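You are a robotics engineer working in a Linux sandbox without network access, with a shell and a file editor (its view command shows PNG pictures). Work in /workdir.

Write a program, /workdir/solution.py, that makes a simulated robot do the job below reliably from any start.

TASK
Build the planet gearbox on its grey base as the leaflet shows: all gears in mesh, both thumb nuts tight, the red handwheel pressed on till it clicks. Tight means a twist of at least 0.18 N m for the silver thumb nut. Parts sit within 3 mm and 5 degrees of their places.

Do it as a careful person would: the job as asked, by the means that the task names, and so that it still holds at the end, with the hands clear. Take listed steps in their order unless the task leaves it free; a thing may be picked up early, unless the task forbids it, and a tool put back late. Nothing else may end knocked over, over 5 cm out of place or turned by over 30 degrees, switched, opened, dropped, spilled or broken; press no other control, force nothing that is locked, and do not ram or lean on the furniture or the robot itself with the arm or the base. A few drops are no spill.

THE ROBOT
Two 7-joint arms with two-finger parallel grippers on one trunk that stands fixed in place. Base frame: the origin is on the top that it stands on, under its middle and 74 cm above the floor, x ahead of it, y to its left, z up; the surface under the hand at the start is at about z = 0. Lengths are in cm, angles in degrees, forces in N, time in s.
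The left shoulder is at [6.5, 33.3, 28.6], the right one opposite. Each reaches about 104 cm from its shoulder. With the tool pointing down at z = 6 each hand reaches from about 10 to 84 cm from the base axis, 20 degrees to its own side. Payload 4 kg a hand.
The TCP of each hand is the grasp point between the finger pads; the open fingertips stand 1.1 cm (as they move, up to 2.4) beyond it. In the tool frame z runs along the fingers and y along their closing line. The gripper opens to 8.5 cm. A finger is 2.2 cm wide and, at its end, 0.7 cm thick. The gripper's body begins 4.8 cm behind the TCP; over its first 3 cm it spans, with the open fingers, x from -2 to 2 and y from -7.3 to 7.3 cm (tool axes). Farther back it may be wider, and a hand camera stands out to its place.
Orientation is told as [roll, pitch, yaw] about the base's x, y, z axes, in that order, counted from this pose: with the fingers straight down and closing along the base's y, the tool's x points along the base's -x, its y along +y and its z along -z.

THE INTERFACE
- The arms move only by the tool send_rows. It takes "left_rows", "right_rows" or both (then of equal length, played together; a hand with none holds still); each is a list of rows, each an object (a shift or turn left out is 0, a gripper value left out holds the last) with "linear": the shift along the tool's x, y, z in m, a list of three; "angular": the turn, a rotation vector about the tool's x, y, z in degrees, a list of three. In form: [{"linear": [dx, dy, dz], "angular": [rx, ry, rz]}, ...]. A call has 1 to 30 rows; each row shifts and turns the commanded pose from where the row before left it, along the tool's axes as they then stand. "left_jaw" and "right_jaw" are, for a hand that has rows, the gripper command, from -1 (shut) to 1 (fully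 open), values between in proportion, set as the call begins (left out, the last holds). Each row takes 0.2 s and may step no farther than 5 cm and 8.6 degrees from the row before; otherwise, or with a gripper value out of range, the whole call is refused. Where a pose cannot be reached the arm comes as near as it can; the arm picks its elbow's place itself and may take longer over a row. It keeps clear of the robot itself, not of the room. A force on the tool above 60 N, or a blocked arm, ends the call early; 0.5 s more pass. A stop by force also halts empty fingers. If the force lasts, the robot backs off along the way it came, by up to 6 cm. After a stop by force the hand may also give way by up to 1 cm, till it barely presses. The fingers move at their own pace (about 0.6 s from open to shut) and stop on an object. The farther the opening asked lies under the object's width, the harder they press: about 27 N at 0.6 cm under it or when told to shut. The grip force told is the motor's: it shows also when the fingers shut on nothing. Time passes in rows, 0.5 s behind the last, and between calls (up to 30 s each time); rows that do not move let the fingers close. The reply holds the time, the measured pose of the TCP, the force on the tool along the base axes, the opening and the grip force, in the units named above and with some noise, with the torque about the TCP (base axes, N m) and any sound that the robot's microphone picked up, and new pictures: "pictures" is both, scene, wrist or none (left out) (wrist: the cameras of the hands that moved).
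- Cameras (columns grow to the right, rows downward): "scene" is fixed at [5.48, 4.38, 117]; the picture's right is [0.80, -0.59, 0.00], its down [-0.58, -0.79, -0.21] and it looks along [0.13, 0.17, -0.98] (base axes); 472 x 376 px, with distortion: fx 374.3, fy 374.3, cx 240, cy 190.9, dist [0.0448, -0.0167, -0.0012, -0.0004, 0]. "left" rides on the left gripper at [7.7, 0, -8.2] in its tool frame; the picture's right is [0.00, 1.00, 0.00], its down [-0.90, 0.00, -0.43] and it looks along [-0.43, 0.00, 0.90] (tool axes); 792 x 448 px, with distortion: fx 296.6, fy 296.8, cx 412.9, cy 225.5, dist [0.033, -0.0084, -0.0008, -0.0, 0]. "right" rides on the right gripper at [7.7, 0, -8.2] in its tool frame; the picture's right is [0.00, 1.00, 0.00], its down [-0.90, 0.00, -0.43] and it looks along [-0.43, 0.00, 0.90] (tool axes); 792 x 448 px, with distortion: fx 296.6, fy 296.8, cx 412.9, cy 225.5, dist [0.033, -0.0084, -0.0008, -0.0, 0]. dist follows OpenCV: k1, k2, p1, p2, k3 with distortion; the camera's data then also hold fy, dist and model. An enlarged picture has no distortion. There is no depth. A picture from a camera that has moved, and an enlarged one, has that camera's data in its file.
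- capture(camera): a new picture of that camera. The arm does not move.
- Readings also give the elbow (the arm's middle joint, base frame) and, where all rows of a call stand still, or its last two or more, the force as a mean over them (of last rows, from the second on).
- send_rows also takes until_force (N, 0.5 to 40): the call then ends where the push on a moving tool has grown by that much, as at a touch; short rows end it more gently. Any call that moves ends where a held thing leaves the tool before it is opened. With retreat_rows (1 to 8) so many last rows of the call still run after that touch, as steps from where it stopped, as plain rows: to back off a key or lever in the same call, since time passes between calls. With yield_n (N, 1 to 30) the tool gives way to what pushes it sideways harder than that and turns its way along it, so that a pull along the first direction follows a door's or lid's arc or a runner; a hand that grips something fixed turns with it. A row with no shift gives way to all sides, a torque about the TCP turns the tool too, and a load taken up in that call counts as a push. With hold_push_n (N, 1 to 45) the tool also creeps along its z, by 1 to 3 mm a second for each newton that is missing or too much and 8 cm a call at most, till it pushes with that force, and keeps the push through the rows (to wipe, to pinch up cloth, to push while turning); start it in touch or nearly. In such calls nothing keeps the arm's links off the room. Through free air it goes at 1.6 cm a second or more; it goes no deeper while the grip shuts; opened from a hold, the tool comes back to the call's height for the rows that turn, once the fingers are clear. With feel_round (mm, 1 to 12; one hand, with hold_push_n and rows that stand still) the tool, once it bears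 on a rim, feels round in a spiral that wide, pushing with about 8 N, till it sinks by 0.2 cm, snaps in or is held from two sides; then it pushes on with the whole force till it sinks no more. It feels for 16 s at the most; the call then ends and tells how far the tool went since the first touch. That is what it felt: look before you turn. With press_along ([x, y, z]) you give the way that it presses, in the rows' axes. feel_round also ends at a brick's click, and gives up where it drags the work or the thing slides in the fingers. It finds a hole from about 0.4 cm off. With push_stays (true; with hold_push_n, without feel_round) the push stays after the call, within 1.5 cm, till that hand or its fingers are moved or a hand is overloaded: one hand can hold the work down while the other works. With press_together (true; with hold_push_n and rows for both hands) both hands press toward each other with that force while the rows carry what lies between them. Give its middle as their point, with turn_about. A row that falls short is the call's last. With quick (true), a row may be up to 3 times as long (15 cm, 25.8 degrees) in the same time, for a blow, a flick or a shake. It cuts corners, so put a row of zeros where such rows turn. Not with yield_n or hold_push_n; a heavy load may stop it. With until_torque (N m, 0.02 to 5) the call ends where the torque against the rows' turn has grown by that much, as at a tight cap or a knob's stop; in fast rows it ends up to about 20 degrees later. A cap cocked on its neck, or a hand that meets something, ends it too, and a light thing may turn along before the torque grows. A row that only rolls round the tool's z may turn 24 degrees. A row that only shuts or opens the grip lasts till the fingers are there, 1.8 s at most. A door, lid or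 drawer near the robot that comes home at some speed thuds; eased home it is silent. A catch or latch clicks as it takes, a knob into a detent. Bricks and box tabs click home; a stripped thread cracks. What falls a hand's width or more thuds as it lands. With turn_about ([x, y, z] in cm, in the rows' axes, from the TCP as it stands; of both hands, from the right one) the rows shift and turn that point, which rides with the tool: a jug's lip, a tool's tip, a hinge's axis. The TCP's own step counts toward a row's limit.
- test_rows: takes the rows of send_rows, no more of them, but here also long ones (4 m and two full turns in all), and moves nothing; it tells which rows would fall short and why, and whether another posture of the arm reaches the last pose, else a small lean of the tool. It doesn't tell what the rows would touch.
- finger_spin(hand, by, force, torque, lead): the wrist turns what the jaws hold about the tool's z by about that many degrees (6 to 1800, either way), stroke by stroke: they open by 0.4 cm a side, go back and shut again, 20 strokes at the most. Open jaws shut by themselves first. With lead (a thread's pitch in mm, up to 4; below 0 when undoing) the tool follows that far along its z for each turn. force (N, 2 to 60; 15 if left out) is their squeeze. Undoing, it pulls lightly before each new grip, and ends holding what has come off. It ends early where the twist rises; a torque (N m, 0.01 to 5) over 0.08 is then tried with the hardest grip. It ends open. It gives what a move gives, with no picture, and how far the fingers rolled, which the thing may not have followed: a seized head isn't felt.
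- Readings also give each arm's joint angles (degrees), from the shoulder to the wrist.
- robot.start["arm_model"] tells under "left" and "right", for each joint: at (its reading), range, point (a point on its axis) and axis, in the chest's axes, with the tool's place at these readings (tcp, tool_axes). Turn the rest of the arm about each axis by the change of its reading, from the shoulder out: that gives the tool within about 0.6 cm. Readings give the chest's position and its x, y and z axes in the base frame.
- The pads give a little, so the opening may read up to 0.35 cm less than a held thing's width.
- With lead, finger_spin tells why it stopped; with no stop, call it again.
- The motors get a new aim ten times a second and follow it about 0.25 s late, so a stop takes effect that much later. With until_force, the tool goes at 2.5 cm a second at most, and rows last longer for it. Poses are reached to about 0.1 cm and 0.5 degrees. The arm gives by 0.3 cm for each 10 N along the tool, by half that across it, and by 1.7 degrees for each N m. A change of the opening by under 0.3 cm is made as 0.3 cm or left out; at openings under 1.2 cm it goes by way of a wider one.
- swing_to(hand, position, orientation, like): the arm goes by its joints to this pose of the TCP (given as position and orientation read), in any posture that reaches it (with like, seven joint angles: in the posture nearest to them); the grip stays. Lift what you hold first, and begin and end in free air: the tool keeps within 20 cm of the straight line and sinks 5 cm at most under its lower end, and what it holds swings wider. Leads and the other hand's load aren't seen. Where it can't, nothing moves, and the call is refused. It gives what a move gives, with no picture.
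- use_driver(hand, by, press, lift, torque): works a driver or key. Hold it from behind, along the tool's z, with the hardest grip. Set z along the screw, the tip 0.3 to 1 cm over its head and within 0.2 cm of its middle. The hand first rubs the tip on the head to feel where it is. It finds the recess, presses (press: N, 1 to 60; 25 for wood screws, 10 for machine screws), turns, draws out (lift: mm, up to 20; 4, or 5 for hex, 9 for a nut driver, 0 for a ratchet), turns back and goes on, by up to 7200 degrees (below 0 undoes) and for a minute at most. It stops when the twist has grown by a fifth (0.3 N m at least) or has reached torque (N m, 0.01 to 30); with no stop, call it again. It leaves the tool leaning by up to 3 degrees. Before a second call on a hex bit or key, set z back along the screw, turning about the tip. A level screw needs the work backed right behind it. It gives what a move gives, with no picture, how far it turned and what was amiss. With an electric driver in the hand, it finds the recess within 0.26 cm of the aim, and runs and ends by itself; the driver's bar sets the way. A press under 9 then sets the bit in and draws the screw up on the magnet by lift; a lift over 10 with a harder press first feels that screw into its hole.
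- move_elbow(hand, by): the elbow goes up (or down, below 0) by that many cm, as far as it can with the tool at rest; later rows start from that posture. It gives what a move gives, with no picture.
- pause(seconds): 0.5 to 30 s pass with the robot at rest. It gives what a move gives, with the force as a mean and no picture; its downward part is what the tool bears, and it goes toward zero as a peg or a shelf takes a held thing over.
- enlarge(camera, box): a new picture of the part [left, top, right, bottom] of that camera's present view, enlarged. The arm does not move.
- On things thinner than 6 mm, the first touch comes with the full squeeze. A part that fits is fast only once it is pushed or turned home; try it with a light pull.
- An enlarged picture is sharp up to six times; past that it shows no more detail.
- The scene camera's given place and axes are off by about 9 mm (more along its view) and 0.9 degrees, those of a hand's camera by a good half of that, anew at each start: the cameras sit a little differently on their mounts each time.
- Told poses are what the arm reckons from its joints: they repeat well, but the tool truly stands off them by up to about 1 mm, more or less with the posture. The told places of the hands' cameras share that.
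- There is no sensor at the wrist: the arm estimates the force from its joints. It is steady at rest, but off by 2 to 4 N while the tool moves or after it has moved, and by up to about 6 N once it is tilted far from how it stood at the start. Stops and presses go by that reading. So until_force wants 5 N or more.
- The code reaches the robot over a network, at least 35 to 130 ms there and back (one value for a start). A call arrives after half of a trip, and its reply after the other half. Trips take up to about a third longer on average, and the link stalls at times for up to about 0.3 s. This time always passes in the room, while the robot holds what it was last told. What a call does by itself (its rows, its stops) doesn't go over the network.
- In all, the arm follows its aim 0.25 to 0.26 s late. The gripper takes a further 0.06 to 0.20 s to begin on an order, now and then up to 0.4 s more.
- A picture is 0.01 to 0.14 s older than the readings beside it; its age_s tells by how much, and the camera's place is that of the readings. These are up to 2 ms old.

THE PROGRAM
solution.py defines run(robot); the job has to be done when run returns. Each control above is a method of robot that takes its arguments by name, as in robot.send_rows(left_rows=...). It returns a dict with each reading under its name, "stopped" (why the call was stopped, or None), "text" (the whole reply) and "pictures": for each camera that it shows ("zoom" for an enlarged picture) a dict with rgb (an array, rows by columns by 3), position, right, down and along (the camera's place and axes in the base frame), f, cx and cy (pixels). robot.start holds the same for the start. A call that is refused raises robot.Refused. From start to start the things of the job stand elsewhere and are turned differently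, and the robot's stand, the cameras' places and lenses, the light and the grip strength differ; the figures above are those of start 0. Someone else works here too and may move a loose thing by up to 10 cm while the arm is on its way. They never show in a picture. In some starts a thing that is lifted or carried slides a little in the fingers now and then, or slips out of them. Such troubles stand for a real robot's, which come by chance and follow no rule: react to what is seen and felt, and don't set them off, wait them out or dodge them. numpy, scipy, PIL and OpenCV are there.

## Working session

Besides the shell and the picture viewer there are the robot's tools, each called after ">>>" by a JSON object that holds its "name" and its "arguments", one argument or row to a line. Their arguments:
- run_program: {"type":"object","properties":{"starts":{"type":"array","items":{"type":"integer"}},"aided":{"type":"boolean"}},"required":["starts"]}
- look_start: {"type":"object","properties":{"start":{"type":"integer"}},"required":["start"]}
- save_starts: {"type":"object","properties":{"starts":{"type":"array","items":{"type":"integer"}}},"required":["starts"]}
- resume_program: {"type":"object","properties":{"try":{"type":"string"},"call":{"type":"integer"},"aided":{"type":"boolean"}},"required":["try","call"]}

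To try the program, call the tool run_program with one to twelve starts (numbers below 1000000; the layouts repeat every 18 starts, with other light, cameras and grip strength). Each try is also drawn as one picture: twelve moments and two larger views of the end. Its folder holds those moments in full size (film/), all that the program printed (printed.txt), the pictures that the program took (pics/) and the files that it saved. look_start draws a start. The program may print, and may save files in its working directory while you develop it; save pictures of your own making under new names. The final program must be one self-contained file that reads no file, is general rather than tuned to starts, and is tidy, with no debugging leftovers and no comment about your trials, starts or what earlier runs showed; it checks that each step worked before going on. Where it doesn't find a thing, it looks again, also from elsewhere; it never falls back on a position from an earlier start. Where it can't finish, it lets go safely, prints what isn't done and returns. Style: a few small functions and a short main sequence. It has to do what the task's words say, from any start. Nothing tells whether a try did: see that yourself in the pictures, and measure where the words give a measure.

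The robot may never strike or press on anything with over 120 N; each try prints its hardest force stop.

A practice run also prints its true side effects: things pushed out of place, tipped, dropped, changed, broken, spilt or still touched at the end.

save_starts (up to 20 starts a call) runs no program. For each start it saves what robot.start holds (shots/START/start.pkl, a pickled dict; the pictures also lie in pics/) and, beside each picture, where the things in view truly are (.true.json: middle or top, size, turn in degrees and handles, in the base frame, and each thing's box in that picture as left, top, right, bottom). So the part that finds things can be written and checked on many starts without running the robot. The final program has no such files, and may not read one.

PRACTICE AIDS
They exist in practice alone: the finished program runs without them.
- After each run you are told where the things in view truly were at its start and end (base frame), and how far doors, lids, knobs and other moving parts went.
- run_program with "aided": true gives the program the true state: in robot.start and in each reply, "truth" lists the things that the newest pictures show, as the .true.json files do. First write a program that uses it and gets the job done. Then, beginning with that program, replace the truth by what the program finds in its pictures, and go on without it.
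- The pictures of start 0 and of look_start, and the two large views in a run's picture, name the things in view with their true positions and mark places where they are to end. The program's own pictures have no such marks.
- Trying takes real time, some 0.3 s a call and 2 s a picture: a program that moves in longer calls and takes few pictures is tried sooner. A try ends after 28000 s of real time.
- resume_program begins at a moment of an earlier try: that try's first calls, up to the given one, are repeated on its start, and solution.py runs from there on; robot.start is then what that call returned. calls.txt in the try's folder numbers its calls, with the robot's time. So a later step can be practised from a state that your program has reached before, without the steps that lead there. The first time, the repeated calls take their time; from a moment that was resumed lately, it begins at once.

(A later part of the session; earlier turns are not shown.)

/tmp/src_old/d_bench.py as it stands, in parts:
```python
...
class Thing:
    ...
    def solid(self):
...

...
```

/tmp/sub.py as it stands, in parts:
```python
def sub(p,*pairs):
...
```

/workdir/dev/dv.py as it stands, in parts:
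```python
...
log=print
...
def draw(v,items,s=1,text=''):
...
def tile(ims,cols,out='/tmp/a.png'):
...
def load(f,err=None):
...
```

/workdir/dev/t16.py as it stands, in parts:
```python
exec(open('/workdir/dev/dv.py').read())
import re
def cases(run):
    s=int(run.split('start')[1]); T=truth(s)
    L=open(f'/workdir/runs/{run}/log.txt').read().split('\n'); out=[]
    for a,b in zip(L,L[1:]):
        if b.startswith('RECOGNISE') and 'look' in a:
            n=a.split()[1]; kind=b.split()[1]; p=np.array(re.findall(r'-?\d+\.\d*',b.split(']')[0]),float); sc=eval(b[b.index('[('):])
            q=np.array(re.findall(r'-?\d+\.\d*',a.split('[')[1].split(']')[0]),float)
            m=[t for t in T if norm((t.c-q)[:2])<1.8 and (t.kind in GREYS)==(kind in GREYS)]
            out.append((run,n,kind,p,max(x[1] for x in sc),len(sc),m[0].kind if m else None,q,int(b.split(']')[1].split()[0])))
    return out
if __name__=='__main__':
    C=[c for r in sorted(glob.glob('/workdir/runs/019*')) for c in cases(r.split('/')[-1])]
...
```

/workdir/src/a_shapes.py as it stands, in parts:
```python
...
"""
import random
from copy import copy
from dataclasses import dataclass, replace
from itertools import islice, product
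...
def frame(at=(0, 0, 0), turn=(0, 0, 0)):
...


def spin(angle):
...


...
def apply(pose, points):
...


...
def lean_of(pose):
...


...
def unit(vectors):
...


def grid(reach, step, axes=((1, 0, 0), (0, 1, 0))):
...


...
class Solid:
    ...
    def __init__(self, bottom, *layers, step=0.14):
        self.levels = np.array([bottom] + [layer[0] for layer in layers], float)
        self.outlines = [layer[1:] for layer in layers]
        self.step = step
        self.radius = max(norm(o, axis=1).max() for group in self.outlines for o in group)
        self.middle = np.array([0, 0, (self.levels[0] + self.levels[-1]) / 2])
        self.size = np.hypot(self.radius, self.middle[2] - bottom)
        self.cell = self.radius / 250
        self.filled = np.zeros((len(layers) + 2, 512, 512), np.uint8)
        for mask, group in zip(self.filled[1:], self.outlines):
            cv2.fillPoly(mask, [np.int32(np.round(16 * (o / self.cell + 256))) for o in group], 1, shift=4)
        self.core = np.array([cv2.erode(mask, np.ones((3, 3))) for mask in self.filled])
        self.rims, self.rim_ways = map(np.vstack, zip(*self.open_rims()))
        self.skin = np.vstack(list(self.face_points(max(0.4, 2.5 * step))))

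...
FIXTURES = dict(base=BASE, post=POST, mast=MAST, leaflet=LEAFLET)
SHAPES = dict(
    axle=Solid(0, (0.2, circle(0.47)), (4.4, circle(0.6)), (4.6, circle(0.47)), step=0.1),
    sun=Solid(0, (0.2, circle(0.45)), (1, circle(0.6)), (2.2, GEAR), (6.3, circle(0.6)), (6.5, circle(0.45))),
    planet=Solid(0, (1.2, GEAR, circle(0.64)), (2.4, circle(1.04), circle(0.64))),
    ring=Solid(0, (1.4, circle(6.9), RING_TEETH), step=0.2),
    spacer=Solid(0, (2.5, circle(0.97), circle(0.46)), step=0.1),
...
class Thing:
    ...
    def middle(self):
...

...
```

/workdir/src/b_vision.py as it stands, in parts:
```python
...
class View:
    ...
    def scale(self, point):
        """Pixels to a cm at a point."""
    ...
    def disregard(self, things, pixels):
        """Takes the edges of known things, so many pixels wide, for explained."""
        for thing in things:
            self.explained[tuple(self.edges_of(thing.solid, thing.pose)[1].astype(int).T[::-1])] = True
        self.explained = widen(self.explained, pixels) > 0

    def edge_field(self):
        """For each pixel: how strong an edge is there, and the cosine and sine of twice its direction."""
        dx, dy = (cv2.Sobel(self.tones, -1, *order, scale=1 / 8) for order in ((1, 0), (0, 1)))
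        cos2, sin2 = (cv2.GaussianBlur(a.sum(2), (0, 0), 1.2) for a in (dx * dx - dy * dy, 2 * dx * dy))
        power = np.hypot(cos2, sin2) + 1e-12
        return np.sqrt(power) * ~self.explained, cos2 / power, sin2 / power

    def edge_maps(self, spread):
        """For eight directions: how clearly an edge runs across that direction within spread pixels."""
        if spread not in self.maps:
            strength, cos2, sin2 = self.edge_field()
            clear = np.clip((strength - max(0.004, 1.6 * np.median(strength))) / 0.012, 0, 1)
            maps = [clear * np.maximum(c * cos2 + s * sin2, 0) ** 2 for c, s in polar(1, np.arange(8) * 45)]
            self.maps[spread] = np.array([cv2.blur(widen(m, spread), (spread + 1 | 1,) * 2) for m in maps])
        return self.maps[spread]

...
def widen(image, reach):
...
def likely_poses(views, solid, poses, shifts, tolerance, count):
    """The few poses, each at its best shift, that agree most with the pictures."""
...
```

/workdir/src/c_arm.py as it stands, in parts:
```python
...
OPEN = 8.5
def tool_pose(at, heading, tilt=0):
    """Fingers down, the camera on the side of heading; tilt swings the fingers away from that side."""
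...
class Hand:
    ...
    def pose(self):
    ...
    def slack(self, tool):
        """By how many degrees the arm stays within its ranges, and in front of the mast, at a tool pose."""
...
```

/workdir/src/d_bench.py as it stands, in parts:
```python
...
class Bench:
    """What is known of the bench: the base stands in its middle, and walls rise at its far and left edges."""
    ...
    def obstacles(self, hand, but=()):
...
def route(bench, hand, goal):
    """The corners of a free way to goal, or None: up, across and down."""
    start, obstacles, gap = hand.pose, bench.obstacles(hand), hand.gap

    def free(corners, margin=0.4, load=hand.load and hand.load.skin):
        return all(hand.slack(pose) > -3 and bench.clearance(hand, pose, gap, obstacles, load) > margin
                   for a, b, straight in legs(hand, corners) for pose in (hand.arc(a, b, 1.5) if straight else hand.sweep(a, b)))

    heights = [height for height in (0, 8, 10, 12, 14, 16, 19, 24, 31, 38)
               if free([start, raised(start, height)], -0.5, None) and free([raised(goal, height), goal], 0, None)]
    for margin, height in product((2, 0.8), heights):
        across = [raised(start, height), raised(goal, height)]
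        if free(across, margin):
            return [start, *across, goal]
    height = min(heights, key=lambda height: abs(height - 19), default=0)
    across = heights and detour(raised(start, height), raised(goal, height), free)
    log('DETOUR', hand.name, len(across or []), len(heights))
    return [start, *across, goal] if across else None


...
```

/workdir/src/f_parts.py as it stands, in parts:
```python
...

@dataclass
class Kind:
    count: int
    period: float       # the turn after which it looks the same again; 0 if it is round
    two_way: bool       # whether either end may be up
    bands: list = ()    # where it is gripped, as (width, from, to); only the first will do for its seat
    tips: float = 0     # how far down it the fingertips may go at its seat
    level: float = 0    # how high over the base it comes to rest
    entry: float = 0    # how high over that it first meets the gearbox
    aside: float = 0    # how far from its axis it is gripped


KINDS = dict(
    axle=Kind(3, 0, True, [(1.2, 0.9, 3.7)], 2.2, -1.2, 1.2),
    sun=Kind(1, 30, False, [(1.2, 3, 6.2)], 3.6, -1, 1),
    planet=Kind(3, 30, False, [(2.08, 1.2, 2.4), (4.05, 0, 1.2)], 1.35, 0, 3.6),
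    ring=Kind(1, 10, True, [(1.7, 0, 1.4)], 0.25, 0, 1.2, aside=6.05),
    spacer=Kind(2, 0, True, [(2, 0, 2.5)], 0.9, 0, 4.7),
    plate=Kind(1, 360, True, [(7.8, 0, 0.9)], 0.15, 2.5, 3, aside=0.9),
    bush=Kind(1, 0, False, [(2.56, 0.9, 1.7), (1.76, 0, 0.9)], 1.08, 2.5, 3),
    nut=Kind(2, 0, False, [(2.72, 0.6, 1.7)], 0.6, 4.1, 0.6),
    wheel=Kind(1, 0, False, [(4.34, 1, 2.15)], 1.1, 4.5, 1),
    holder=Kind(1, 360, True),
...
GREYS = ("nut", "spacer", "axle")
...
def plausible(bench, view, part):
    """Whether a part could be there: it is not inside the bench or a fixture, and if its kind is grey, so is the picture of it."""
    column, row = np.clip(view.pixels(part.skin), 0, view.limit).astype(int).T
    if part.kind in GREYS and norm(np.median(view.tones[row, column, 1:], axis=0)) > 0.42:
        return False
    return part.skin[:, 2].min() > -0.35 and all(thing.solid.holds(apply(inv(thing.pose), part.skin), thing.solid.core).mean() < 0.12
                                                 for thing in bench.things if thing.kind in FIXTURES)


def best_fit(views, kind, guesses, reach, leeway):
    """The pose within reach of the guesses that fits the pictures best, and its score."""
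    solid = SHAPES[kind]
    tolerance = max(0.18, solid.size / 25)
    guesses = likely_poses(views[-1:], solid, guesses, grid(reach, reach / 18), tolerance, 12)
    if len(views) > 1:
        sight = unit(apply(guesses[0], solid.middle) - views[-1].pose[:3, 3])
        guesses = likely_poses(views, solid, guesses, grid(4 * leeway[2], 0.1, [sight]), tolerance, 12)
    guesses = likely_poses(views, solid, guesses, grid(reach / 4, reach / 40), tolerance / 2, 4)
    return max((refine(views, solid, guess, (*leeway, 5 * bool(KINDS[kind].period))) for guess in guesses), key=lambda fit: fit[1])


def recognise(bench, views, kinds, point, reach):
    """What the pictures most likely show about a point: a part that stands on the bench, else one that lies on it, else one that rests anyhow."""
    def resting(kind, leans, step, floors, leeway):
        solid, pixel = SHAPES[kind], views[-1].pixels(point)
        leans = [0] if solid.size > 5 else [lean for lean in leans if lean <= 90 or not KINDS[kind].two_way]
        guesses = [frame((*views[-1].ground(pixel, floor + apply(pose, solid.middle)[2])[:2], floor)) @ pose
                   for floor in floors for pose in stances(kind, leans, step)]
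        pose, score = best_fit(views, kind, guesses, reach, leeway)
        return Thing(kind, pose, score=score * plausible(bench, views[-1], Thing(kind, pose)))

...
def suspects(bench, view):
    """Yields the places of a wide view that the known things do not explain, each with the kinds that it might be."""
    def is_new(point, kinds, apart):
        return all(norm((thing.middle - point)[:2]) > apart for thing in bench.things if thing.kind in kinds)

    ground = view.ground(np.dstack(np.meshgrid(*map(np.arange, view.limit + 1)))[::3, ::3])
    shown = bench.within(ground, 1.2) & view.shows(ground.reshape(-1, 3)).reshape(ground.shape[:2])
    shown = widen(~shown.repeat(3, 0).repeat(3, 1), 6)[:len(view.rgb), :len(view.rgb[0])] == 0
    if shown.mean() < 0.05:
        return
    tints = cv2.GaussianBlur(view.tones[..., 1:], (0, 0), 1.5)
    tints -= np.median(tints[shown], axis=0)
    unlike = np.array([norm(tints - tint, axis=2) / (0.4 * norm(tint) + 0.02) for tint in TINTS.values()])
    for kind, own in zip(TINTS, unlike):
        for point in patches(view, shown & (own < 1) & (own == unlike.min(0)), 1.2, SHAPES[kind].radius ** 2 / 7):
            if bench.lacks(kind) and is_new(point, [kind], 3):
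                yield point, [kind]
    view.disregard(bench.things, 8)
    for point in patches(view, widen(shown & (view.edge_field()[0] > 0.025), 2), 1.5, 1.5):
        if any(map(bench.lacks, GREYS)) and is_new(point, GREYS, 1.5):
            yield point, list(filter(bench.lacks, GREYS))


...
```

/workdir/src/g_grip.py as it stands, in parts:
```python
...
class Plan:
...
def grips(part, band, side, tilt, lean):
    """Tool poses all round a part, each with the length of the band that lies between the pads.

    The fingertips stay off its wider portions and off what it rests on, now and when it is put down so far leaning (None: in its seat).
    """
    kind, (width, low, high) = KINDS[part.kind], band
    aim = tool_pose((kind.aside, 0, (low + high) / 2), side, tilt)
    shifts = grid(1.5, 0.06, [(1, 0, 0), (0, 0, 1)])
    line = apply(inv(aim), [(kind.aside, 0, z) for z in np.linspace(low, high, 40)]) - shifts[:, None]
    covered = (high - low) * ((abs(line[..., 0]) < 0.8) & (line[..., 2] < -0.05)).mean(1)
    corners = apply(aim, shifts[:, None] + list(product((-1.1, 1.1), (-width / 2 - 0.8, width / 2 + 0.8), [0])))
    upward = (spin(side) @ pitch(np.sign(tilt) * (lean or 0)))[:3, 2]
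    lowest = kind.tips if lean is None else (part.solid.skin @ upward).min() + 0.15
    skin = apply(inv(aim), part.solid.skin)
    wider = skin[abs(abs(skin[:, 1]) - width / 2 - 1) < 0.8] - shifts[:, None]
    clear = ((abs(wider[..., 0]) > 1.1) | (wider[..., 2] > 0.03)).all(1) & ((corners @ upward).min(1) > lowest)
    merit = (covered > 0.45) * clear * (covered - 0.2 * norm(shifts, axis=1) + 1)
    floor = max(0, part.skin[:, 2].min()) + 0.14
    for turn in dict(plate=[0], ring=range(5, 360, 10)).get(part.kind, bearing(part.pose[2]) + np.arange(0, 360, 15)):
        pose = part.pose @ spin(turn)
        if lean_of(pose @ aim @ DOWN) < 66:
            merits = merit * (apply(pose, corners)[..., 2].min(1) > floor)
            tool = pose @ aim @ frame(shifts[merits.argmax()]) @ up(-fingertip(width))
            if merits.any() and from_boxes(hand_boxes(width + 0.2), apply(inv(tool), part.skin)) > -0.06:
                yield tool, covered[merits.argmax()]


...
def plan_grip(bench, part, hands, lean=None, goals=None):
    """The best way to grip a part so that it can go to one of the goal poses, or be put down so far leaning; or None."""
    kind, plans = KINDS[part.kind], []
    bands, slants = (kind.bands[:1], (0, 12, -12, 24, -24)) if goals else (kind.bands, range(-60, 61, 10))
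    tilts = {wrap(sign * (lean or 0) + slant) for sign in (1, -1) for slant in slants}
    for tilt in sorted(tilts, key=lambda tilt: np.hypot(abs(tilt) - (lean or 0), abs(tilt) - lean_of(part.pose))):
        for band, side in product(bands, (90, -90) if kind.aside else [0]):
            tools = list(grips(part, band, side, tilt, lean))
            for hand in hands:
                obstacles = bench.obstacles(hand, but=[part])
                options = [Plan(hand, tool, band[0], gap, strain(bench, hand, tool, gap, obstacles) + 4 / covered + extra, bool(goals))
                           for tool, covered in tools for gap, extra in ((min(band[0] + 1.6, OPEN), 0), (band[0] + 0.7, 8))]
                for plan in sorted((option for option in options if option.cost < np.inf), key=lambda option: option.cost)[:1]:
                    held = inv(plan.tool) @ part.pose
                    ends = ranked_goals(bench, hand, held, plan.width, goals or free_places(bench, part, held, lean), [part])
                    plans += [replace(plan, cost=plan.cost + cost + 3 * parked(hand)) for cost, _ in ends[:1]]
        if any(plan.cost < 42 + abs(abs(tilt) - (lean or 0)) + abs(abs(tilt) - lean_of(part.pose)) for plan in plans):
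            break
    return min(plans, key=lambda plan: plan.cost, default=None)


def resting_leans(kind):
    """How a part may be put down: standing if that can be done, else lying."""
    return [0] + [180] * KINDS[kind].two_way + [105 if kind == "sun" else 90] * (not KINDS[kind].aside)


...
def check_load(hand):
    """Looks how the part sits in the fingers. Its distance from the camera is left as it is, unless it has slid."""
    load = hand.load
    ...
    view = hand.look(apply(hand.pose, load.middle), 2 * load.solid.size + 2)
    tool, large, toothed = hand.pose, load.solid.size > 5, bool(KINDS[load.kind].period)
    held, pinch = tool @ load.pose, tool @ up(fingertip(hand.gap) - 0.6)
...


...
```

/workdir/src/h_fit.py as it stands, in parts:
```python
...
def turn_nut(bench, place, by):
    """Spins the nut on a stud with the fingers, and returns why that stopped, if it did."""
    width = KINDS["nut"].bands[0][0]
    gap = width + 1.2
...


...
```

View /tmp/a.png

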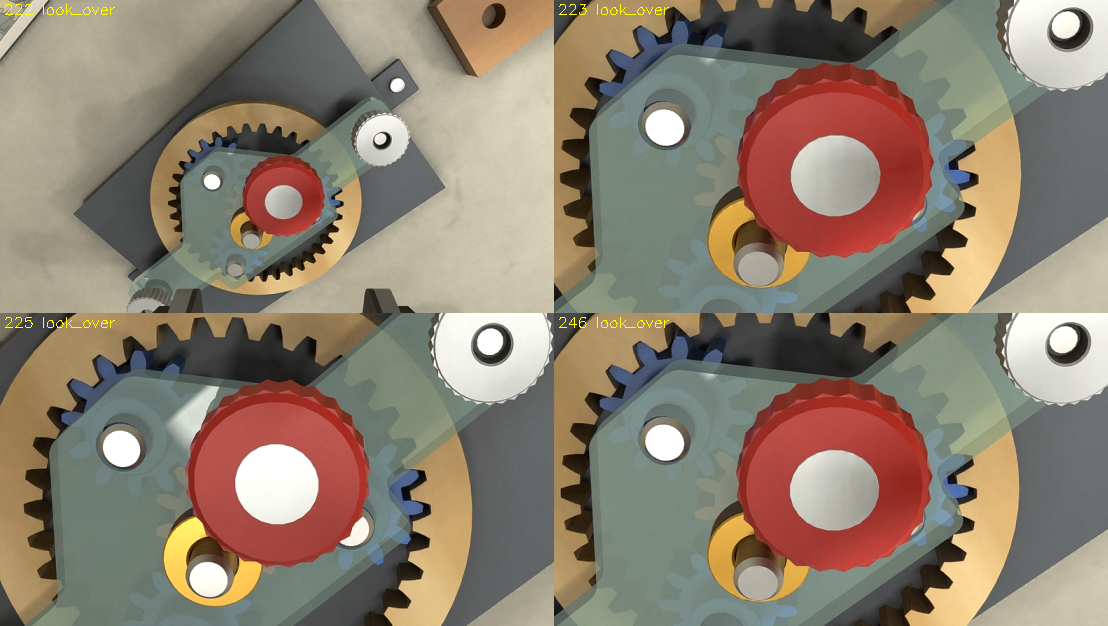

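```bash
cd /workdir; cat dev/dv.py | head -60; cat /tmp/sub.py; for r in 19 20 22 24 28 29; do echo "== $r"; awk '/^=====/{step=$2" "$3} /look v.* look_over/{last=$2} /^SEEN/{ if (step!="") print step, last, $0}' runs/025_start$r/log.txt | sed 's/  */ /g' | head -40; done | cut -c1-90
```

```text
import sys,pickle,glob,time,json,os
_src=''.join(open(f).read() for f in sorted(glob.glob('/workdir/src/[a-z]_*.py')))
exec(compile(_src,'sol','exec'))
log=print
from PIL import Image
np.set_printoptions(suppress=True,precision=2,linewidth=170)
def draw(v,items,s=1,text=''):
    im=cv2.resize(np.clip(v.rgb*1.25,0,255).astype(np.uint8),None,fx=s,fy=s,interpolation=cv2.INTER_AREA if s<1 else cv2.INTER_CUBIC)
    for solid,pose in items:
        for u in v.edges_of(solid,pose)[1]:
            cv2.circle(im,(int(round((u[0]+.5)*s-.5)),int(round((u[1]+.5)*s-.5))),1 if s>=1 else 0,(0,255,0),-1)
    cv2.putText(im,text,(3,14),0,.5,(255,255,0)); return im
def tile(ims,cols,out='/tmp/a.png'):
    h=max(i.shape[0] for i in ims);w=max(i.shape[1] for i in ims); W=np.zeros((h*((len(ims)+cols-1)//cols),w*cols,3),np.uint8)
    for k,i in enumerate(ims): W[k//cols*h:k//cols*h+i.shape[0],k%cols*w:k%cols*w+i.shape[1]]=i
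    Image.fromarray(W).save(out)
def load(f,err=None):
    d=pickle.load(open(f,'rb')); pic=dict(d['pic']); pic['rgb']=cv2.imdecode(pic['rgb'],1)[...,::-1].copy()
    sc=[Thing(n,p) for n,p in d['screens'] if n]
    v=View(pic,d['told'] if 'told' in d else camera_pose(pic),d['err'] if err is None else err,[Thing('fingers',d['tool'],solid=fingers_solid(d['gap']))]+sc); v.d=d; return v
_NAMES = dict(axle='steel axle', sun='sun gear', planet='planet gear', ring='ring gear', spacer='black spacer', plate='bridge plate', bush='collar bush', nut='silver thumb nut', wheel='handwheel', holder='axle holder', leaflet='gearbox leaflet')
def truth(s):
    out=[]
    for f in glob.glob(f'/workdir/shots/{s}/pics/*.true.json'):
        for t in json.load(open(f))['things']:
            for k,n in _NAMES.items():
                if n in t['name'] and not any(o.kind==k and norm(o.c-t['centre'])<1 for o in out):
                    pose=frame((*t['centre'][:2],0))@spin(t['yaw']+90)
                    if k=='plate': pose=pose@frame((-.9,0,0))
                    if k=='leaflet': pose=pose@frame(turn=(90,0,0))
                    th=Thing(k,pose); th.c=np.array(t['centre']); th.tilt=t['tilt']; out.append(th)
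    return out
def scans(run):
    return [v for v in map(load,sorted(glob.glob(f'/workdir/runs/{run}/v*.pkl'))) if v.d['who'] in ('look_down','look_over') and v.d['size']>22 and v.d['size'] in (24,32)]
def sub(p,*pairs):
    p='/workdir/src/'+p; s=open(p).read()
    for a,b in pairs:
        assert s.count(a)==1,(a,s.count(a))
        s=s.replace(a,b)
    open(p,'w').write(s)
== 19
2 axle v075 SEEN axle [46.49 3.29 2.29] 0 0.0
2 axle v076 SEEN axle [39.23 6.2 2.07] 87 0.86
9 spacer v130 SEEN spacer [50.03 23.63 0.97] 90 0.9
9 spacer v139 SEEN spacer [58.79 43.59 0.97] 90 0.1
9 spacer v140 SEEN spacer [45.49 40. 1.32] 0 0.99
10 bridge v150 SEEN plate [44.02 5.94 0.48] 0 0.79
10 bridge v155 SEEN plate [44.19 5.33 0.61] 0 0.87
10 bridge v164 SEEN plate [38.38 33.17 0.46] 0 0.97
12 thumb v179 SEEN nut [37.08 -0.06 0.84] 0 0.91
16 handwheel v196 SEEN wheel [34.98 9.08 5.81] 15 0.48
16 handwheel v198 SEEN wheel [35.24 9.51 6.21] 1 0.6
== 20
2 axle v067 SEEN axle [46.98 4.62 2.42] 19 0.4
2 axle v068 SEEN axle [37.08 7.51 2.31] 0 0.0
2 axle v070 SEEN axle [34.91 20.81 2.3 ] 0 0.0
2 axle v071 SEEN axle [46.75 4.67 2.51] 20 0.39
2 axle v072 SEEN axle [37.37 8.11 4.3 ] 0 0.98
9 spacer v121 SEEN spacer [41.02 8.51 1.24] 0 0.0
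9 spacer v122 SEEN spacer [46.73 24.85 0.96] 90 0.95
10 bridge v140 SEEN plate [42.1 2.05 0.47] 0 0.61
10 bridge v147 SEEN plate [43.18 2.14 0.46] 0 0.74
12 thumb v168 SEEN nut [37.08 -0.01 0.87] 0 0.93
16 handwheel v185 SEEN wheel [35.08 9.29 5.89] 13 0.5
16 handwheel v187 SEEN wheel [35.27 9.63 6.22] 1 0.61
== 22
2 axle v073 SEEN axle [41.97 2.93 2.12] 71 0.55
2 axle v074 SEEN axle [36.65 19.68 2.26] 90 0.86
3 sun v088 SEEN sun [38.37 3.91 1.6 ] 109 0.72
3 sun v094 SEEN sun [38.38 2.85 1.55] 109 0.6
3 sun v105 SEEN sun [39.53 1.78 1.58] 109 0.82
3 sun v118 SEEN sun [ 33.13 -21.29 2.04] 90 0.72
9 spacer v177 SEEN plate [46.45 26.31 0.48] 0 0.97
9 spacer v178 SEEN spacer [41.09 17.87 3.54] 93 0.32
9 spacer v179 SEEN spacer [40.22 38.34 1.33] 0 0.99
10 bridge v188 SEEN plate [45.9 29.7 0.45] 0 0.9
10 bridge v192 SEEN plate [46.66 26.21 0.49] 0 0.94
10 bridge v196 SEEN plate [46.11 22.73 0.45] 0 0.95
10 bridge v200 SEEN plate [46.77 19.17 0.46] 0 0.96
10 bridge v204 SEEN plate [46.16 15.38 0.44] 0 0.94
10 bridge v208 SEEN plate [46.85 11.77 0.44] 0 0.95
10 bridge v212 SEEN plate [46.39 8.13 0.48] 0 0.96
10 bridge v242 SEEN plate [39.65 14.29 3.11] 7 0.74
10 bridge v267 SEEN plate [39.7 14.46 2.78] 14 0.82
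12 thumb v286 SEEN nut [37. 10.11 0.87] 0 0.88
16 handwheel v303 SEEN wheel [38.49 16.87 7.59] 73 0.63
16 handwheel v307 SEEN wheel [35.32 19.5 6.25] 0 0.48
16 handwheel v327 SEEN wheel [35.17 19.52 6.05] 1 0.47
16 handwheel v329 SEEN wheel [37.94 16.94 5.59] 108 0.37
16 handwheel v354 SEEN wheel [37.04 16.88 5.37] 109 0.63
16 handwheel v358 SEEN wheel [36.91 18.02 1.2 ] 0 0.0
16 handwheel v361 SEEN wheel [35.46 19.05 5.8 ] 11 0.72
== 24
2 axle v076 SEEN axle [53.43 -1.64 2.29] 0 0.0
2 axle v077 SEEN axle [42.7 10.6 7.47] 21 0.39
2 axle v078 SEEN axle [48.31 -3.76 2.3 ] 0 0.55
2 axle v079 SEEN axle [48.34 -3.73 2.3 ] 0 0.57
2 axle v080 SEEN axle [40.15 -1.8 0.6 ] 90 0.86
2 axle v085 SEEN axle [53.55 28.5 2.3 ] 0 0.0
2 axle v086 SEEN axle [44.8 33.22 0.6 ] 90 0.73
2 axle v087 SEEN axle [42.22 21.67 2.43] 93 0.32
9 spacer v141 SEEN spacer [52.36 21.01 1.23] 0 0.0
9 spacer v142 SEEN spacer [47.1 29.18 0.97] 90 0.95
9 spacer v147 SEEN spacer [47.72 25.19 0.97] 90 0.98
10 bridge v165 SEEN plate [43.81 4.64 0.47] 0 0.69
11 collar v181 SEEN bush [ 35.54 -37.48 0.88] 180 0.97
12 thumb v198 SEEN nut [40.74 7.44 0.84] 0 0.0
12 thumb v199 SEEN nut [52.63 4.45 0.86] 0 0.0
12 thumb v200 SEEN nut [48. -4.73 0.84] 0 0.99
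12 thumb v205 SEEN nut [52.64 0.59 0.84] 0 0.0
12 thumb v206 SEEN nut [37.13 0.05 0.82] 0 0.96
16 handwheel v223 SEEN wheel [34.31 9.88 5.3 ] 22 0.47
16 handwheel v225 SEEN wheel [35.11 9.52 6.2 ] 1 0.42
16 handwheel v246 SEEN wheel [34.5 9.88 5.42] 15 0.49
16 handwheel v248 SEEN wheel [35.11 9.52 6.15] 0 0.37
16 handwheel v274 SEEN wheel [35.26 9.56 6.12] 4 0.49
16 handwheel v276 SEEN wheel [35.1 9.53 6.14] 1 0.45
16 handwheel v293 SEEN wheel [35.18 9.52 6.13] 1 0.5
16 handwheel v295 SEEN wheel [35.16 9.53 6.16] 1 0.53
16 handwheel v315 SEEN wheel [34.61 9.08 5.4 ] 13 0.45
16 handwheel v317 SEEN wheel [34.82 9.28 5.79] 10 0.45
16 handwheel v341 SEEN wheel [35.63 9.31 5.4 ] 8 0.53
16 handwheel v343 SEEN wheel [35.1 9.54 6.16] 1 0.45
16 handwheel v345 SEEN wheel [37.83 6.76 7.82] 71 0.3
16 handwheel v363 SEEN wheel [35.15 9.52 6.17] 0 0.37
16 handwheel v365 SEEN wheel [35.1 9.48 6.19] 0 0.36
16 handwheel v367 SEEN wheel [35.04 9.51 6.17] 1 0.42
16 handwheel v386 SEEN wheel [35.05 9.5 6.17] 1 0.42
16 handwheel v388 SEEN wheel [35.09 9.51 6.2 ] 0 0.37
16 handwheel v390 SEEN wheel [35.11 9.51 6.18] 0 0.45
16 handwheel v414 SEEN wheel [34.98 10.03 5.64] 12 0.37
16 handwheel v416 SEEN wheel [35.13 9.54 6.14] 1 0.42
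16 handwheel v419 SEEN wheel [35.24 9.36 6.15] 0 0.56
== 28
2 axle v065 SEEN axle [47.93 3.28 2.3 ] 0 0.0
2 axle v066 SEEN axle [36.73 1.73 2.29] 0 0.0
2 axle v067 SEEN axle [33.7 2.56 2.3 ] 0 0.0
2 axle v069 SEEN axle [47.95 -1.31 2.3 ] 0 0.0
2 axle v070 SEEN axle [35.4 3.38 2.2 ] 92 0.74
9 spacer v126 SEEN spacer [47.44 6.62 1.25] 0 0.0
9 spacer v127 SEEN spacer [38.27 21.13 1.26] 0 0.99
10 bridge v137 SEEN plate [37.83 -1.18 0.43] 0 0.0
10 bridge v139 SEEN plate [37.56 -1.11 1.51] 3 0.82
10 bridge v143 SEEN plate [40.28 -1.64 0.43] 0 0.97
10 bridge v147 SEEN plate [40.95 -5.31 0.48] 0 0.96
10 bridge v152 SEEN plate [41.37 -4.89 0.47] 0 0.95
12 thumb v171 SEEN nut [33.46 -9.88 0.84] 0 0.69
12 thumb v172 SEEN nut [35.7 -4.01 6.27] 88 0.31
16 handwheel v194 SEEN wheel [30.37 4.61 6.19] 0 0.38
16 handwheel v196 SEEN wheel [30.36 4.59 6.2 ] 1 0.41
16 handwheel v200 SEEN wheel [30.34 4.5 6.12] 0 0.51
16 handwheel v215 SEEN wheel [30.39 4.64 6.12] 1 0.47
16 handwheel v217 SEEN wheel [30.42 4.64 6.08] 1 0.46
16 handwheel v241 SEEN wheel [30.5 4.57 6.89] 12 0.38
16 handwheel v243 SEEN wheel [30.38 4.56 6.24] 0 0.48
16 handwheel v245 SEEN wheel [30.22 4.65 5.99] 1 0.43
16 handwheel v247 SEEN wheel [30.52 4.48 6.05] 1 0.79
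== 29
2 axle v084 SEEN axle [ 36.77 -22.28 2.31] 0 0.0
2 axle v085 SEEN axle [ 40.61 -37.57 1.97] 39 0.58
2 axle v086 SEEN axle [ 35.16 -33.32 2.29] 0 0.0
2 axle v088 SEEN axle [35.46 -9.76 2.3 ] 0 0.0
2 axle v089 SEEN axle [ 36.84 -22.26 2.32] 0 0.0
2 axle v090 SEEN axle [ 40.43 -37.71 2.16] 37 0.46
2 axle v092 SEEN axle [ 53.36 -10.94 2.3 ] 0 0.81
2 axle v096 SEEN axle [53.52 -9.28 2.3 ] 0 0.0
2 axle v098 SEEN axle [ 37.15 -21.93 3.93] 0 0.99
9 spacer v148 SEEN spacer [ 53.41 -11.26 1.27] 0 0.0
9 spacer v149 SEEN spacer [ 44.19 -10.13 0.96] 90 0.96
10 bridge v167 SEEN plate [ 42.91 -25.42 1.04] 8 0.75
```

```bash
cd /workdir; export OMP_NUM_THREADS=1 OPENBLAS_NUM_THREADS=1; cat > /tmp/t30.py <<'E'
import sys,re; sys.path.insert(0,'/workdir/dev')
from dv import *
import dv
dv.log=lambda *a: None
def cases(runs):
    for run in runs:
        step=None
        for line in open(f'/workdir/runs/{run}/log.txt'):
            if line.startswith('====='): step=line.split()[1]
            m=re.match(r'  look v(\d+)',line)
            if m: last=int(m[1])
            if line.startswith('SEEN') and step: yield run,last,line.split()[1],float(line.split()[-1])
def redo(run,n,kind):
    v=load(f'/workdir/runs/{run}/v{n:03d}.pkl'); d=v.d
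    b=Bench.__new__(Bench); b.base=d['base']; b.things=[Thing(k,p,f,s) for k,p,f,s in d['things']]
    kinds=list(filter(b.lacks,GREYS)) if kind in GREYS else [kind]
    size=max(SHAPES[k].size for k in kinds)
    v.disregard(b.things,int(0.2*v.scale(d['point'])))
    return recognise(b,[v],kinds,d['point'],1.2+size/2),v,b
if __name__=='__main__':
    cs=list(cases(sys.argv[2:])); k=int(sys.argv[1])
    for run,n,kind,old in cs[k::2]:
        t=time.time(); th,v,b=redo(run,n,kind)
        print(run[2:].replace('_start','/'),n,kind,old,'->',round(th.score,2),th.middle.round(1),round(lean_of(th.pose)),flush=True)
E
python3 - <<'E'
import sys; sys.path.insert(0,'/tmp')
from sub import sub
sub('b_vision.py',('return np.sqrt(power) * ~self.explained, cos2 / power, sin2 / power','return np.sqrt(power), cos2 / power, sin2 / power'),
 ('clear = np.clip((strength - max(0.004, 1.6 * np.median(strength))) / 0.012, 0, 1)','clear = np.clip((strength - max(0.004, 1.6 * np.median(strength))) / 0.012, 0, 1 - self.explained / 2)'),
 ('"""Takes the edges of known things, so many pixels wide, for explained."""','"""Takes the edges of known things, so many pixels wide, for explained: they count only half for anything else."""'))
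sub('f_parts.py',('widen(shown & (view.edge_field()[0] > 0.025), 2)','widen(shown & ~view.explained & (view.edge_field()[0] > 0.025), 2)'),
 ('for thing in bench.things if thing.kind in FIXTURES)\n\n\ndef best_fit','for thing in bench.things if thing.kind in FIXTURES or thing.fitted)\n\n\ndef best_fit'))
E
R="025_start19 025_start20 025_start22 025_start24 025_start28 025_start29"
(timeout 570 python3 /tmp/t30.py 0 $R > /tmp/o0.txt 2>&1 &  timeout 570 python3 /tmp/t30.py 1 $R > /tmp/o1.txt 2>&1; wait); sort -k1,1 -k2,2n /tmp/o0.txt /tmp/o1.txt | awk '{d=$6-$4; if (d>0.04||d<-0.04) print}' | sed 's/  */ /g' | cut -c1-70 | head -90; cat /tmp/o?.txt | wc -l
```

```text
5/19 139 spacer 0.1 -> 0.0 [59.5 42.6 1.2] 0
5/19 150 plate 0.79 -> 0.75 [44. 5.9 0.5] 0
5/19 196 wheel 0.48 -> 0.7 [35.2 9.5 6.2] 0
5/19 198 wheel 0.6 -> 0.78 [35.2 9.5 6.2] 1
5/20 140 plate 0.61 -> 0.57 [42.1 2.1 0.5] 0
5/20 185 wheel 0.5 -> 0.74 [35.3 9.6 6.2] 0
5/20 187 wheel 0.61 -> 0.79 [35.3 9.6 6.2] 1
5/22 88 sun 0.72 -> 0.79 [38.4 3.9 1.6] 109
5/22 94 sun 0.6 -> 0.69 [38.4 2.9 1.5] 109
5/22 178 spacer 0.32 -> 0.46 [41.8 21.8 6.3] 80
5/22 188 plate 0.9 -> 0.78 [45.9 29.7 0.4] 0
5/22 242 plate 0.74 -> 0.8 [39.7 14.3 3.1] 7
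5/22 267 plate 0.82 -> 0.86 [39.7 14.5 2.8] 14
5/22 286 nut 0.88 -> 0.93 [37. 10.1 0.9] 0
5/22 303 wheel 0.63 -> 0.69 [35.3 19.5 6.2] 0
5/22 307 wheel 0.48 -> 0.72 [35.3 19.5 6.3] 0
5/22 327 wheel 0.47 -> 0.69 [35.2 19.5 6.1] 1
5/22 329 wheel 0.37 -> 0.7 [35.3 19.5 6.2] 0
5/22 354 wheel 0.63 -> 0.71 [35.3 19.5 6.2] 0
5/22 358 wheel 0.0 -> 0.7 [35.3 19.5 6.3] 0
5/22 361 wheel 0.72 -> 0.83 [35.4 19.4 6.1] 1
5/24 87 axle 0.32 -> 0.14 [42.9 18. 2.3] 0
5/24 223 wheel 0.47 -> 0.72 [35.1 9.5 6.2] 0
5/24 225 wheel 0.42 -> 0.7 [35.1 9.5 6.2] 1
5/24 246 wheel 0.49 -> 0.71 [34.9 9.5 6.1] 4
5/24 248 wheel 0.37 -> 0.66 [35.1 9.5 6.1] 0
5/24 274 wheel 0.49 -> 0.7 [35.1 9.5 6.2] 0
5/24 276 wheel 0.45 -> 0.7 [35.1 9.5 6.1] 1
5/24 293 wheel 0.5 -> 0.71 [35.2 9.5 6.2] 0
5/24 295 wheel 0.53 -> 0.74 [35.1 9.5 6.2] 1
5/24 315 wheel 0.45 -> 0.69 [35.1 9.5 6.2] 0
5/24 317 wheel 0.45 -> 0.68 [35.1 9.5 6.2] 1
5/24 341 wheel 0.53 -> 0.74 [35.2 9.4 6.2] 0
5/24 343 wheel 0.45 -> 0.7 [35.1 9.5 6.2] 1
5/24 345 wheel 0.3 -> 0.63 [35. 9.6 6.1] 0
5/24 363 wheel 0.37 -> 0.66 [35.1 9.5 6.2] 1
5/24 365 wheel 0.36 -> 0.66 [35.1 9.5 6.2] 0
5/24 367 wheel 0.42 -> 0.69 [35. 9.5 6.2] 1
5/24 386 wheel 0.42 -> 0.68 [35. 9.5 6.2] 1
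5/24 388 wheel 0.37 -> 0.67 [35.1 9.5 6.2] 1
5/24 390 wheel 0.45 -> 0.71 [35.1 9.5 6.1] 0
5/24 414 wheel 0.37 -> 0.64 [35.1 9.5 6.2] 0
5/24 416 wheel 0.42 -> 0.69 [35.1 9.5 6.1] 0
5/24 419 wheel 0.56 -> 0.7 [35.2 9.4 6.1] 0
5/28 66 axle 0.0 -> 0.73 [35.4 3.4 2.2] 89
5/28 194 wheel 0.38 -> 0.67 [30.4 4.6 6.2] 0
5/28 196 wheel 0.41 -> 0.66 [30.4 4.6 6.2] 1
5/28 200 wheel 0.51 -> 0.73 [30.3 4.5 6.1] 0
5/28 215 wheel 0.47 -> 0.69 [30.4 4.6 6.1] 1
5/28 217 wheel 0.46 -> 0.68 [30.4 4.6 6.1] 1
5/28 241 wheel 0.38 -> 0.65 [30.3 4.6 6.2] 1
5/28 243 wheel 0.48 -> 0.72 [30.4 4.6 6.3] 0
5/28 245 wheel 0.43 -> 0.69 [30.2 4.7 6. ] 1
5/28 247 wheel 0.79 -> 0.87 [30.5 4.5 6. ] 1
5/29 85 axle 0.58 -> 0.63 [ 40.8 -37.8 1.8] 39
5/29 90 axle 0.46 -> 0.53 [ 40.4 -37.7 2.2] 38
5/29 92 axle 0.81 -> 0.76 [ 53.4 -11.8 2.3] 0
5/29 167 plate 0.75 -> 0.7 [ 42.9 -25.4 1.4] 5
134
```

```bash
cd /workdir; export OMP_NUM_THREADS=1 OPENBLAS_NUM_THREADS=1; cat > /tmp/t31.py <<'E'
import sys; sys.path.insert(0,'/tmp')
from t30 import *
ims=[]
for a in sys.argv[1:]:
    r,s,n,kind=a.split('/')
    th,v,b=redo(f'0{r}_start{s}',int(n),kind)
    print(a,th.kind,th.middle,round(lean_of(th.pose)),round(th.score,2))
    ims.append(draw(v,[(th.solid,th.pose)],float(os.environ.get('S',.65)),a))
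tile(ims,2)
E
python3 /tmp/t31.py 25/29/85/axle 25/20/140/plate 25/22/242/plate 25/29/167/plate 25/22/177/plate 25/29/92/axle
```

```text
25/29/85/axle axle [ 40.79 -37.84   1.81] 39 0.63
25/20/140/plate plate [42.1   2.05  0.47] 0 0.57
25/22/242/plate plate [39.65 14.29  3.11] 7 0.8
25/29/167/plate plate [ 42.89 -25.44   1.39] 5 0.7
25/22/177/plate plate [46.45 26.31  0.48] 0 0.97
25/29/92/axle axle [ 53.42 -11.83   2.31] 0 0.76
```

View /tmp/a.png

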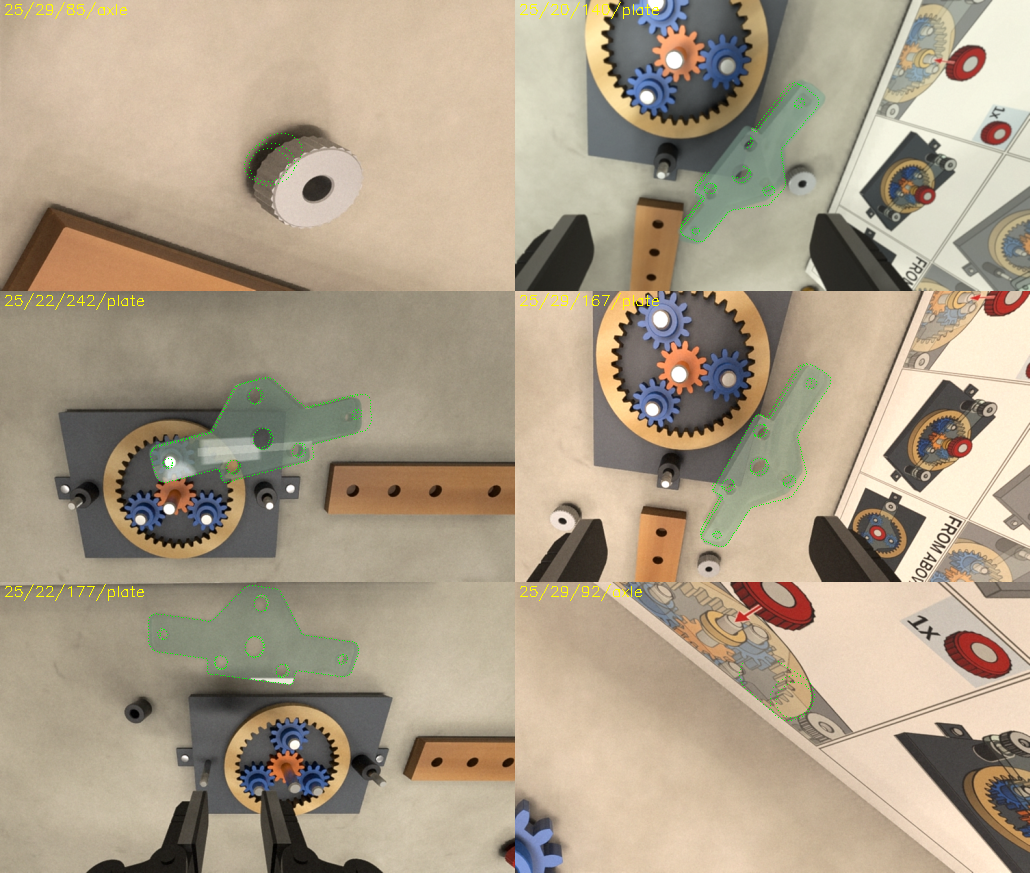

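```bash
cd /workdir; export OMP_NUM_THREADS=1 OPENBLAS_NUM_THREADS=1; grep -n "aside\b\|size > 5\|bands" src/*.py | grep -v set_aside | cut -c1-170; python3 - <<'E'
import sys; sys.path.insert(0,'/tmp')
from sub import sub
sub('d_bench.py',("""    start, obstacles, gap = hand.pose, bench.obstacles(hand), hand.gap

""","""    start, obstacles, gap = hand.pose, bench.obstacles(hand), hand.gap
    least = min(-3, hand.slack(start) - 1)

"""),("hand.slack(pose) > -3 and","hand.slack(pose) > least and"))
sub('a_shapes.py',("        self.cell = self.radius / 250\n","        self.large = bool(self.size > 5)\n        self.cell = self.radius / 250\n"))
sub('f_parts.py',
 ("""    bands: list = ()    # where it is gripped, as (width, from, to); only the first will do for its seat
""","""    bands: list = ()    # where it is gripped; only the first will do for its seat
"""),
 ("    aside: float = 0    # how far from its axis it is gripped\n",""),
 ("""@dataclass
class Kind:""",'''Band = namedtuple("Band", "width low high centre", defaults=[(0, 0)])


@dataclass
class Kind:'''),
 ("[(1.2, 0.9, 3.7)]","[Band(1.2, 0.9, 3.7)]"),("[(1.2, 3, 6.2)]","[Band(1.2, 3, 6.2)]"),("[(2.08, 1.2, 2.4), (4.05, 0, 1.2)]","[Band(2.08, 1.2, 2.4), Band(4.05, 0, 1.2)]"),
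 ("[(1.7, 0, 1.4)], 0.25, 0, 1.2, aside=6.05)","[Band(1.7, 0, 1.4, (6.05, 0))], 0.25, 0, 1.2)"),("[(2, 0, 2.5)]","[Band(2, 0, 2.5)]"),
 ("[(7.8, 0, 0.9)], 0.15, 2.5, 3, aside=0.9)","[Band(7.8, 0, 0.9, (0.9, 0)), *[Band(3.2, 0, 0.9, (0, y)) for y in (-6.2, 6.2)]], 0.15, 2.5, 3)"),
 ("[(2.56, 0.9, 1.7), (1.76, 0, 0.9)]","[Band(2.56, 0.9, 1.7), Band(1.76, 0, 0.9)]"),("[(2.72, 0.6, 1.7)]","[Band(2.72, 0.6, 1.7)]"),("[(4.34, 1, 2.15)]","[Band(4.34, 1, 2.15)]"),
 ("leans = [0] if solid.size > 5 else","leans = [0] if solid.large else"),
 ("""    if len(views) > 1:
        sight = unit(apply(guesses[0], solid.middle) - views[-1].pose[:3, 3])
        guesses = likely_poses(views, solid, guesses, grid(4 * leeway[2], 0.1, [sight]), tolerance, 12)
""","""    if solid.large and leeway[3] > 1:
        tilted = [guess @ frame(turn=turn) @ spin(angle) for guess in guesses[:4] for turn in grid(28, 7) for angle in (-3, 0, 3)]
        guesses = likely_poses(views[-1:], solid, tilted, grid(1.5, 0.15), tolerance / 2, 12)
    if len(views) > 1 or solid.large:
        sight = unit(apply(guesses[0], solid.middle) - views[-1].pose[:3, 3])
        guesses = likely_poses(views, solid, guesses, grid(4 * leeway[2], 0.1, [sight]), tolerance, 12)
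"""))
sub('f_parts.py',("    if len(views) > 1 or solid.large:\n","    if len(views) > 1:\n"))
sub('a_shapes.py',("import random\n","import random\nfrom collections import namedtuple\n"))
sub('g_grip.py',
 ("kind, (width, low, high) = KINDS[part.kind], band\n    aim = tool_pose((kind.aside, 0, (low + high) / 2), side, tilt)","kind, (width, low, high, centre) = KINDS[part.kind], band\n    aim = tool_pose((*centre, (low + high) / 2), side, tilt)"),
 ("[(kind.aside, 0, z) for z in","[(*centre, z) for z in"),
 ("(90, -90) if kind.aside else [0]","(90, -90) if part.solid.large else [0]"),
 ("Plan(hand, tool, band[0], gap,","Plan(hand, tool, band.width, gap,"),("((min(band[0] + 1.6, OPEN), 0), (band[0] + 0.7, 8))","((min(band.width + 1.6, OPEN), 0), (band.width + 0.7, 8))"),
 ("* (not KINDS[kind].aside)","* (not SHAPES[kind].large)"),
 ("hand.pose, load.solid.size > 5, bool","hand.pose, load.solid.large, bool"))
sub('h_fit.py',('KINDS["nut"].bands[0][0]','KINDS["nut"].bands[0].width'))
E
time python3 /tmp/t31.py 25/20/140/plate 25/22/242/plate 25/29/167/plate 25/19/150/plate 25/24/165/plate 25/28/137/plate
```

```text
src/b_vision.py:50:        for aside in (-1.5, 0, 1.5):
src/b_vision.py:51:            at = np.float32((pixels + aside * normals[:, ::-1] * [1, -1])[:, None] + steps[:, None] * normals[:, None])
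src/e_base.py:37:    for turn, tilt, aside, back in ((-130, 0, 0, 15), (-65, 20, 2, 13), (0, 0, -3, 14), (65, -20, 3, 13), (130, 0, 0, 12), (40, 0, 0, 10)):
src/e_base.py:38:        poses = [tool_pose(centre, bearing(centre - hand.shoulder) + turn, tilt * share) @ frame((0, aside, -back))
src/f_parts.py:10:    bands: list = ()    # where it is gripped, as (width, from, to); only the first will do for its seat
src/f_parts.py:14:    aside: float = 0    # how far from its axis it is gripped
src/f_parts.py:21:    ring=Kind(1, 10, True, [(1.7, 0, 1.4)], 0.25, 0, 1.2, aside=6.05),
src/f_parts.py:23:    plate=Kind(1, 360, True, [(7.8, 0, 0.9)], 0.15, 2.5, 3, aside=0.9),
src/f_parts.py:75:        leans = [0] if solid.size > 5 else [lean for lean in leans if lean <= 90 or not KINDS[kind].two_way]
src/g_grip.py:21:    aim = tool_pose((kind.aside, 0, (low + high) / 2), side, tilt)
src/g_grip.py:23:    line = apply(inv(aim), [(kind.aside, 0, z) for z in np.linspace(low, high, 40)]) - shifts[:, None]
src/g_grip.py:83:    bands, slants = (kind.bands[:1], (0, 12, -12, 24, -24)) if goals else (kind.bands, range(-60, 61, 10))
src/g_grip.py:86:        for band, side in product(bands, (90, -90) if kind.aside else [0]):
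src/g_grip.py:103:    return [0] + [180] * KINDS[kind].two_way + [105 if kind == "sun" else 90] * (not KINDS[kind].aside)
src/g_grip.py:126:    tool, large, toothed = hand.pose, load.solid.size > 5, bool(KINDS[load.kind].period)
src/g_grip.py:202:    near = [thing for thing in bench.screens(part) if thing in bench.loose(thing.kind) and thing.kind in KINDS and KINDS[thing.kind].bands]
src/h_fit.py:155:    width = KINDS["nut"].bands[0][0]
25/20/140/plate plate [41.87  2.62  1.89] 18 0.79
25/22/242/plate plate [39.66 14.36  3.23] 16 0.88
25/29/167/plate plate [ 42.91 -25.44   1.65] 15 0.84
25/19/150/plate plate [43.75  5.94  1.57] 13 0.89
25/24/165/plate plate [43.6   4.46  1.58] 14 0.85
25/28/137/plate plate [37.56 -1.14  1.7 ] 16 0.88
real	1m35.834s
user	1m35.565s
sys	0m0.208s
```

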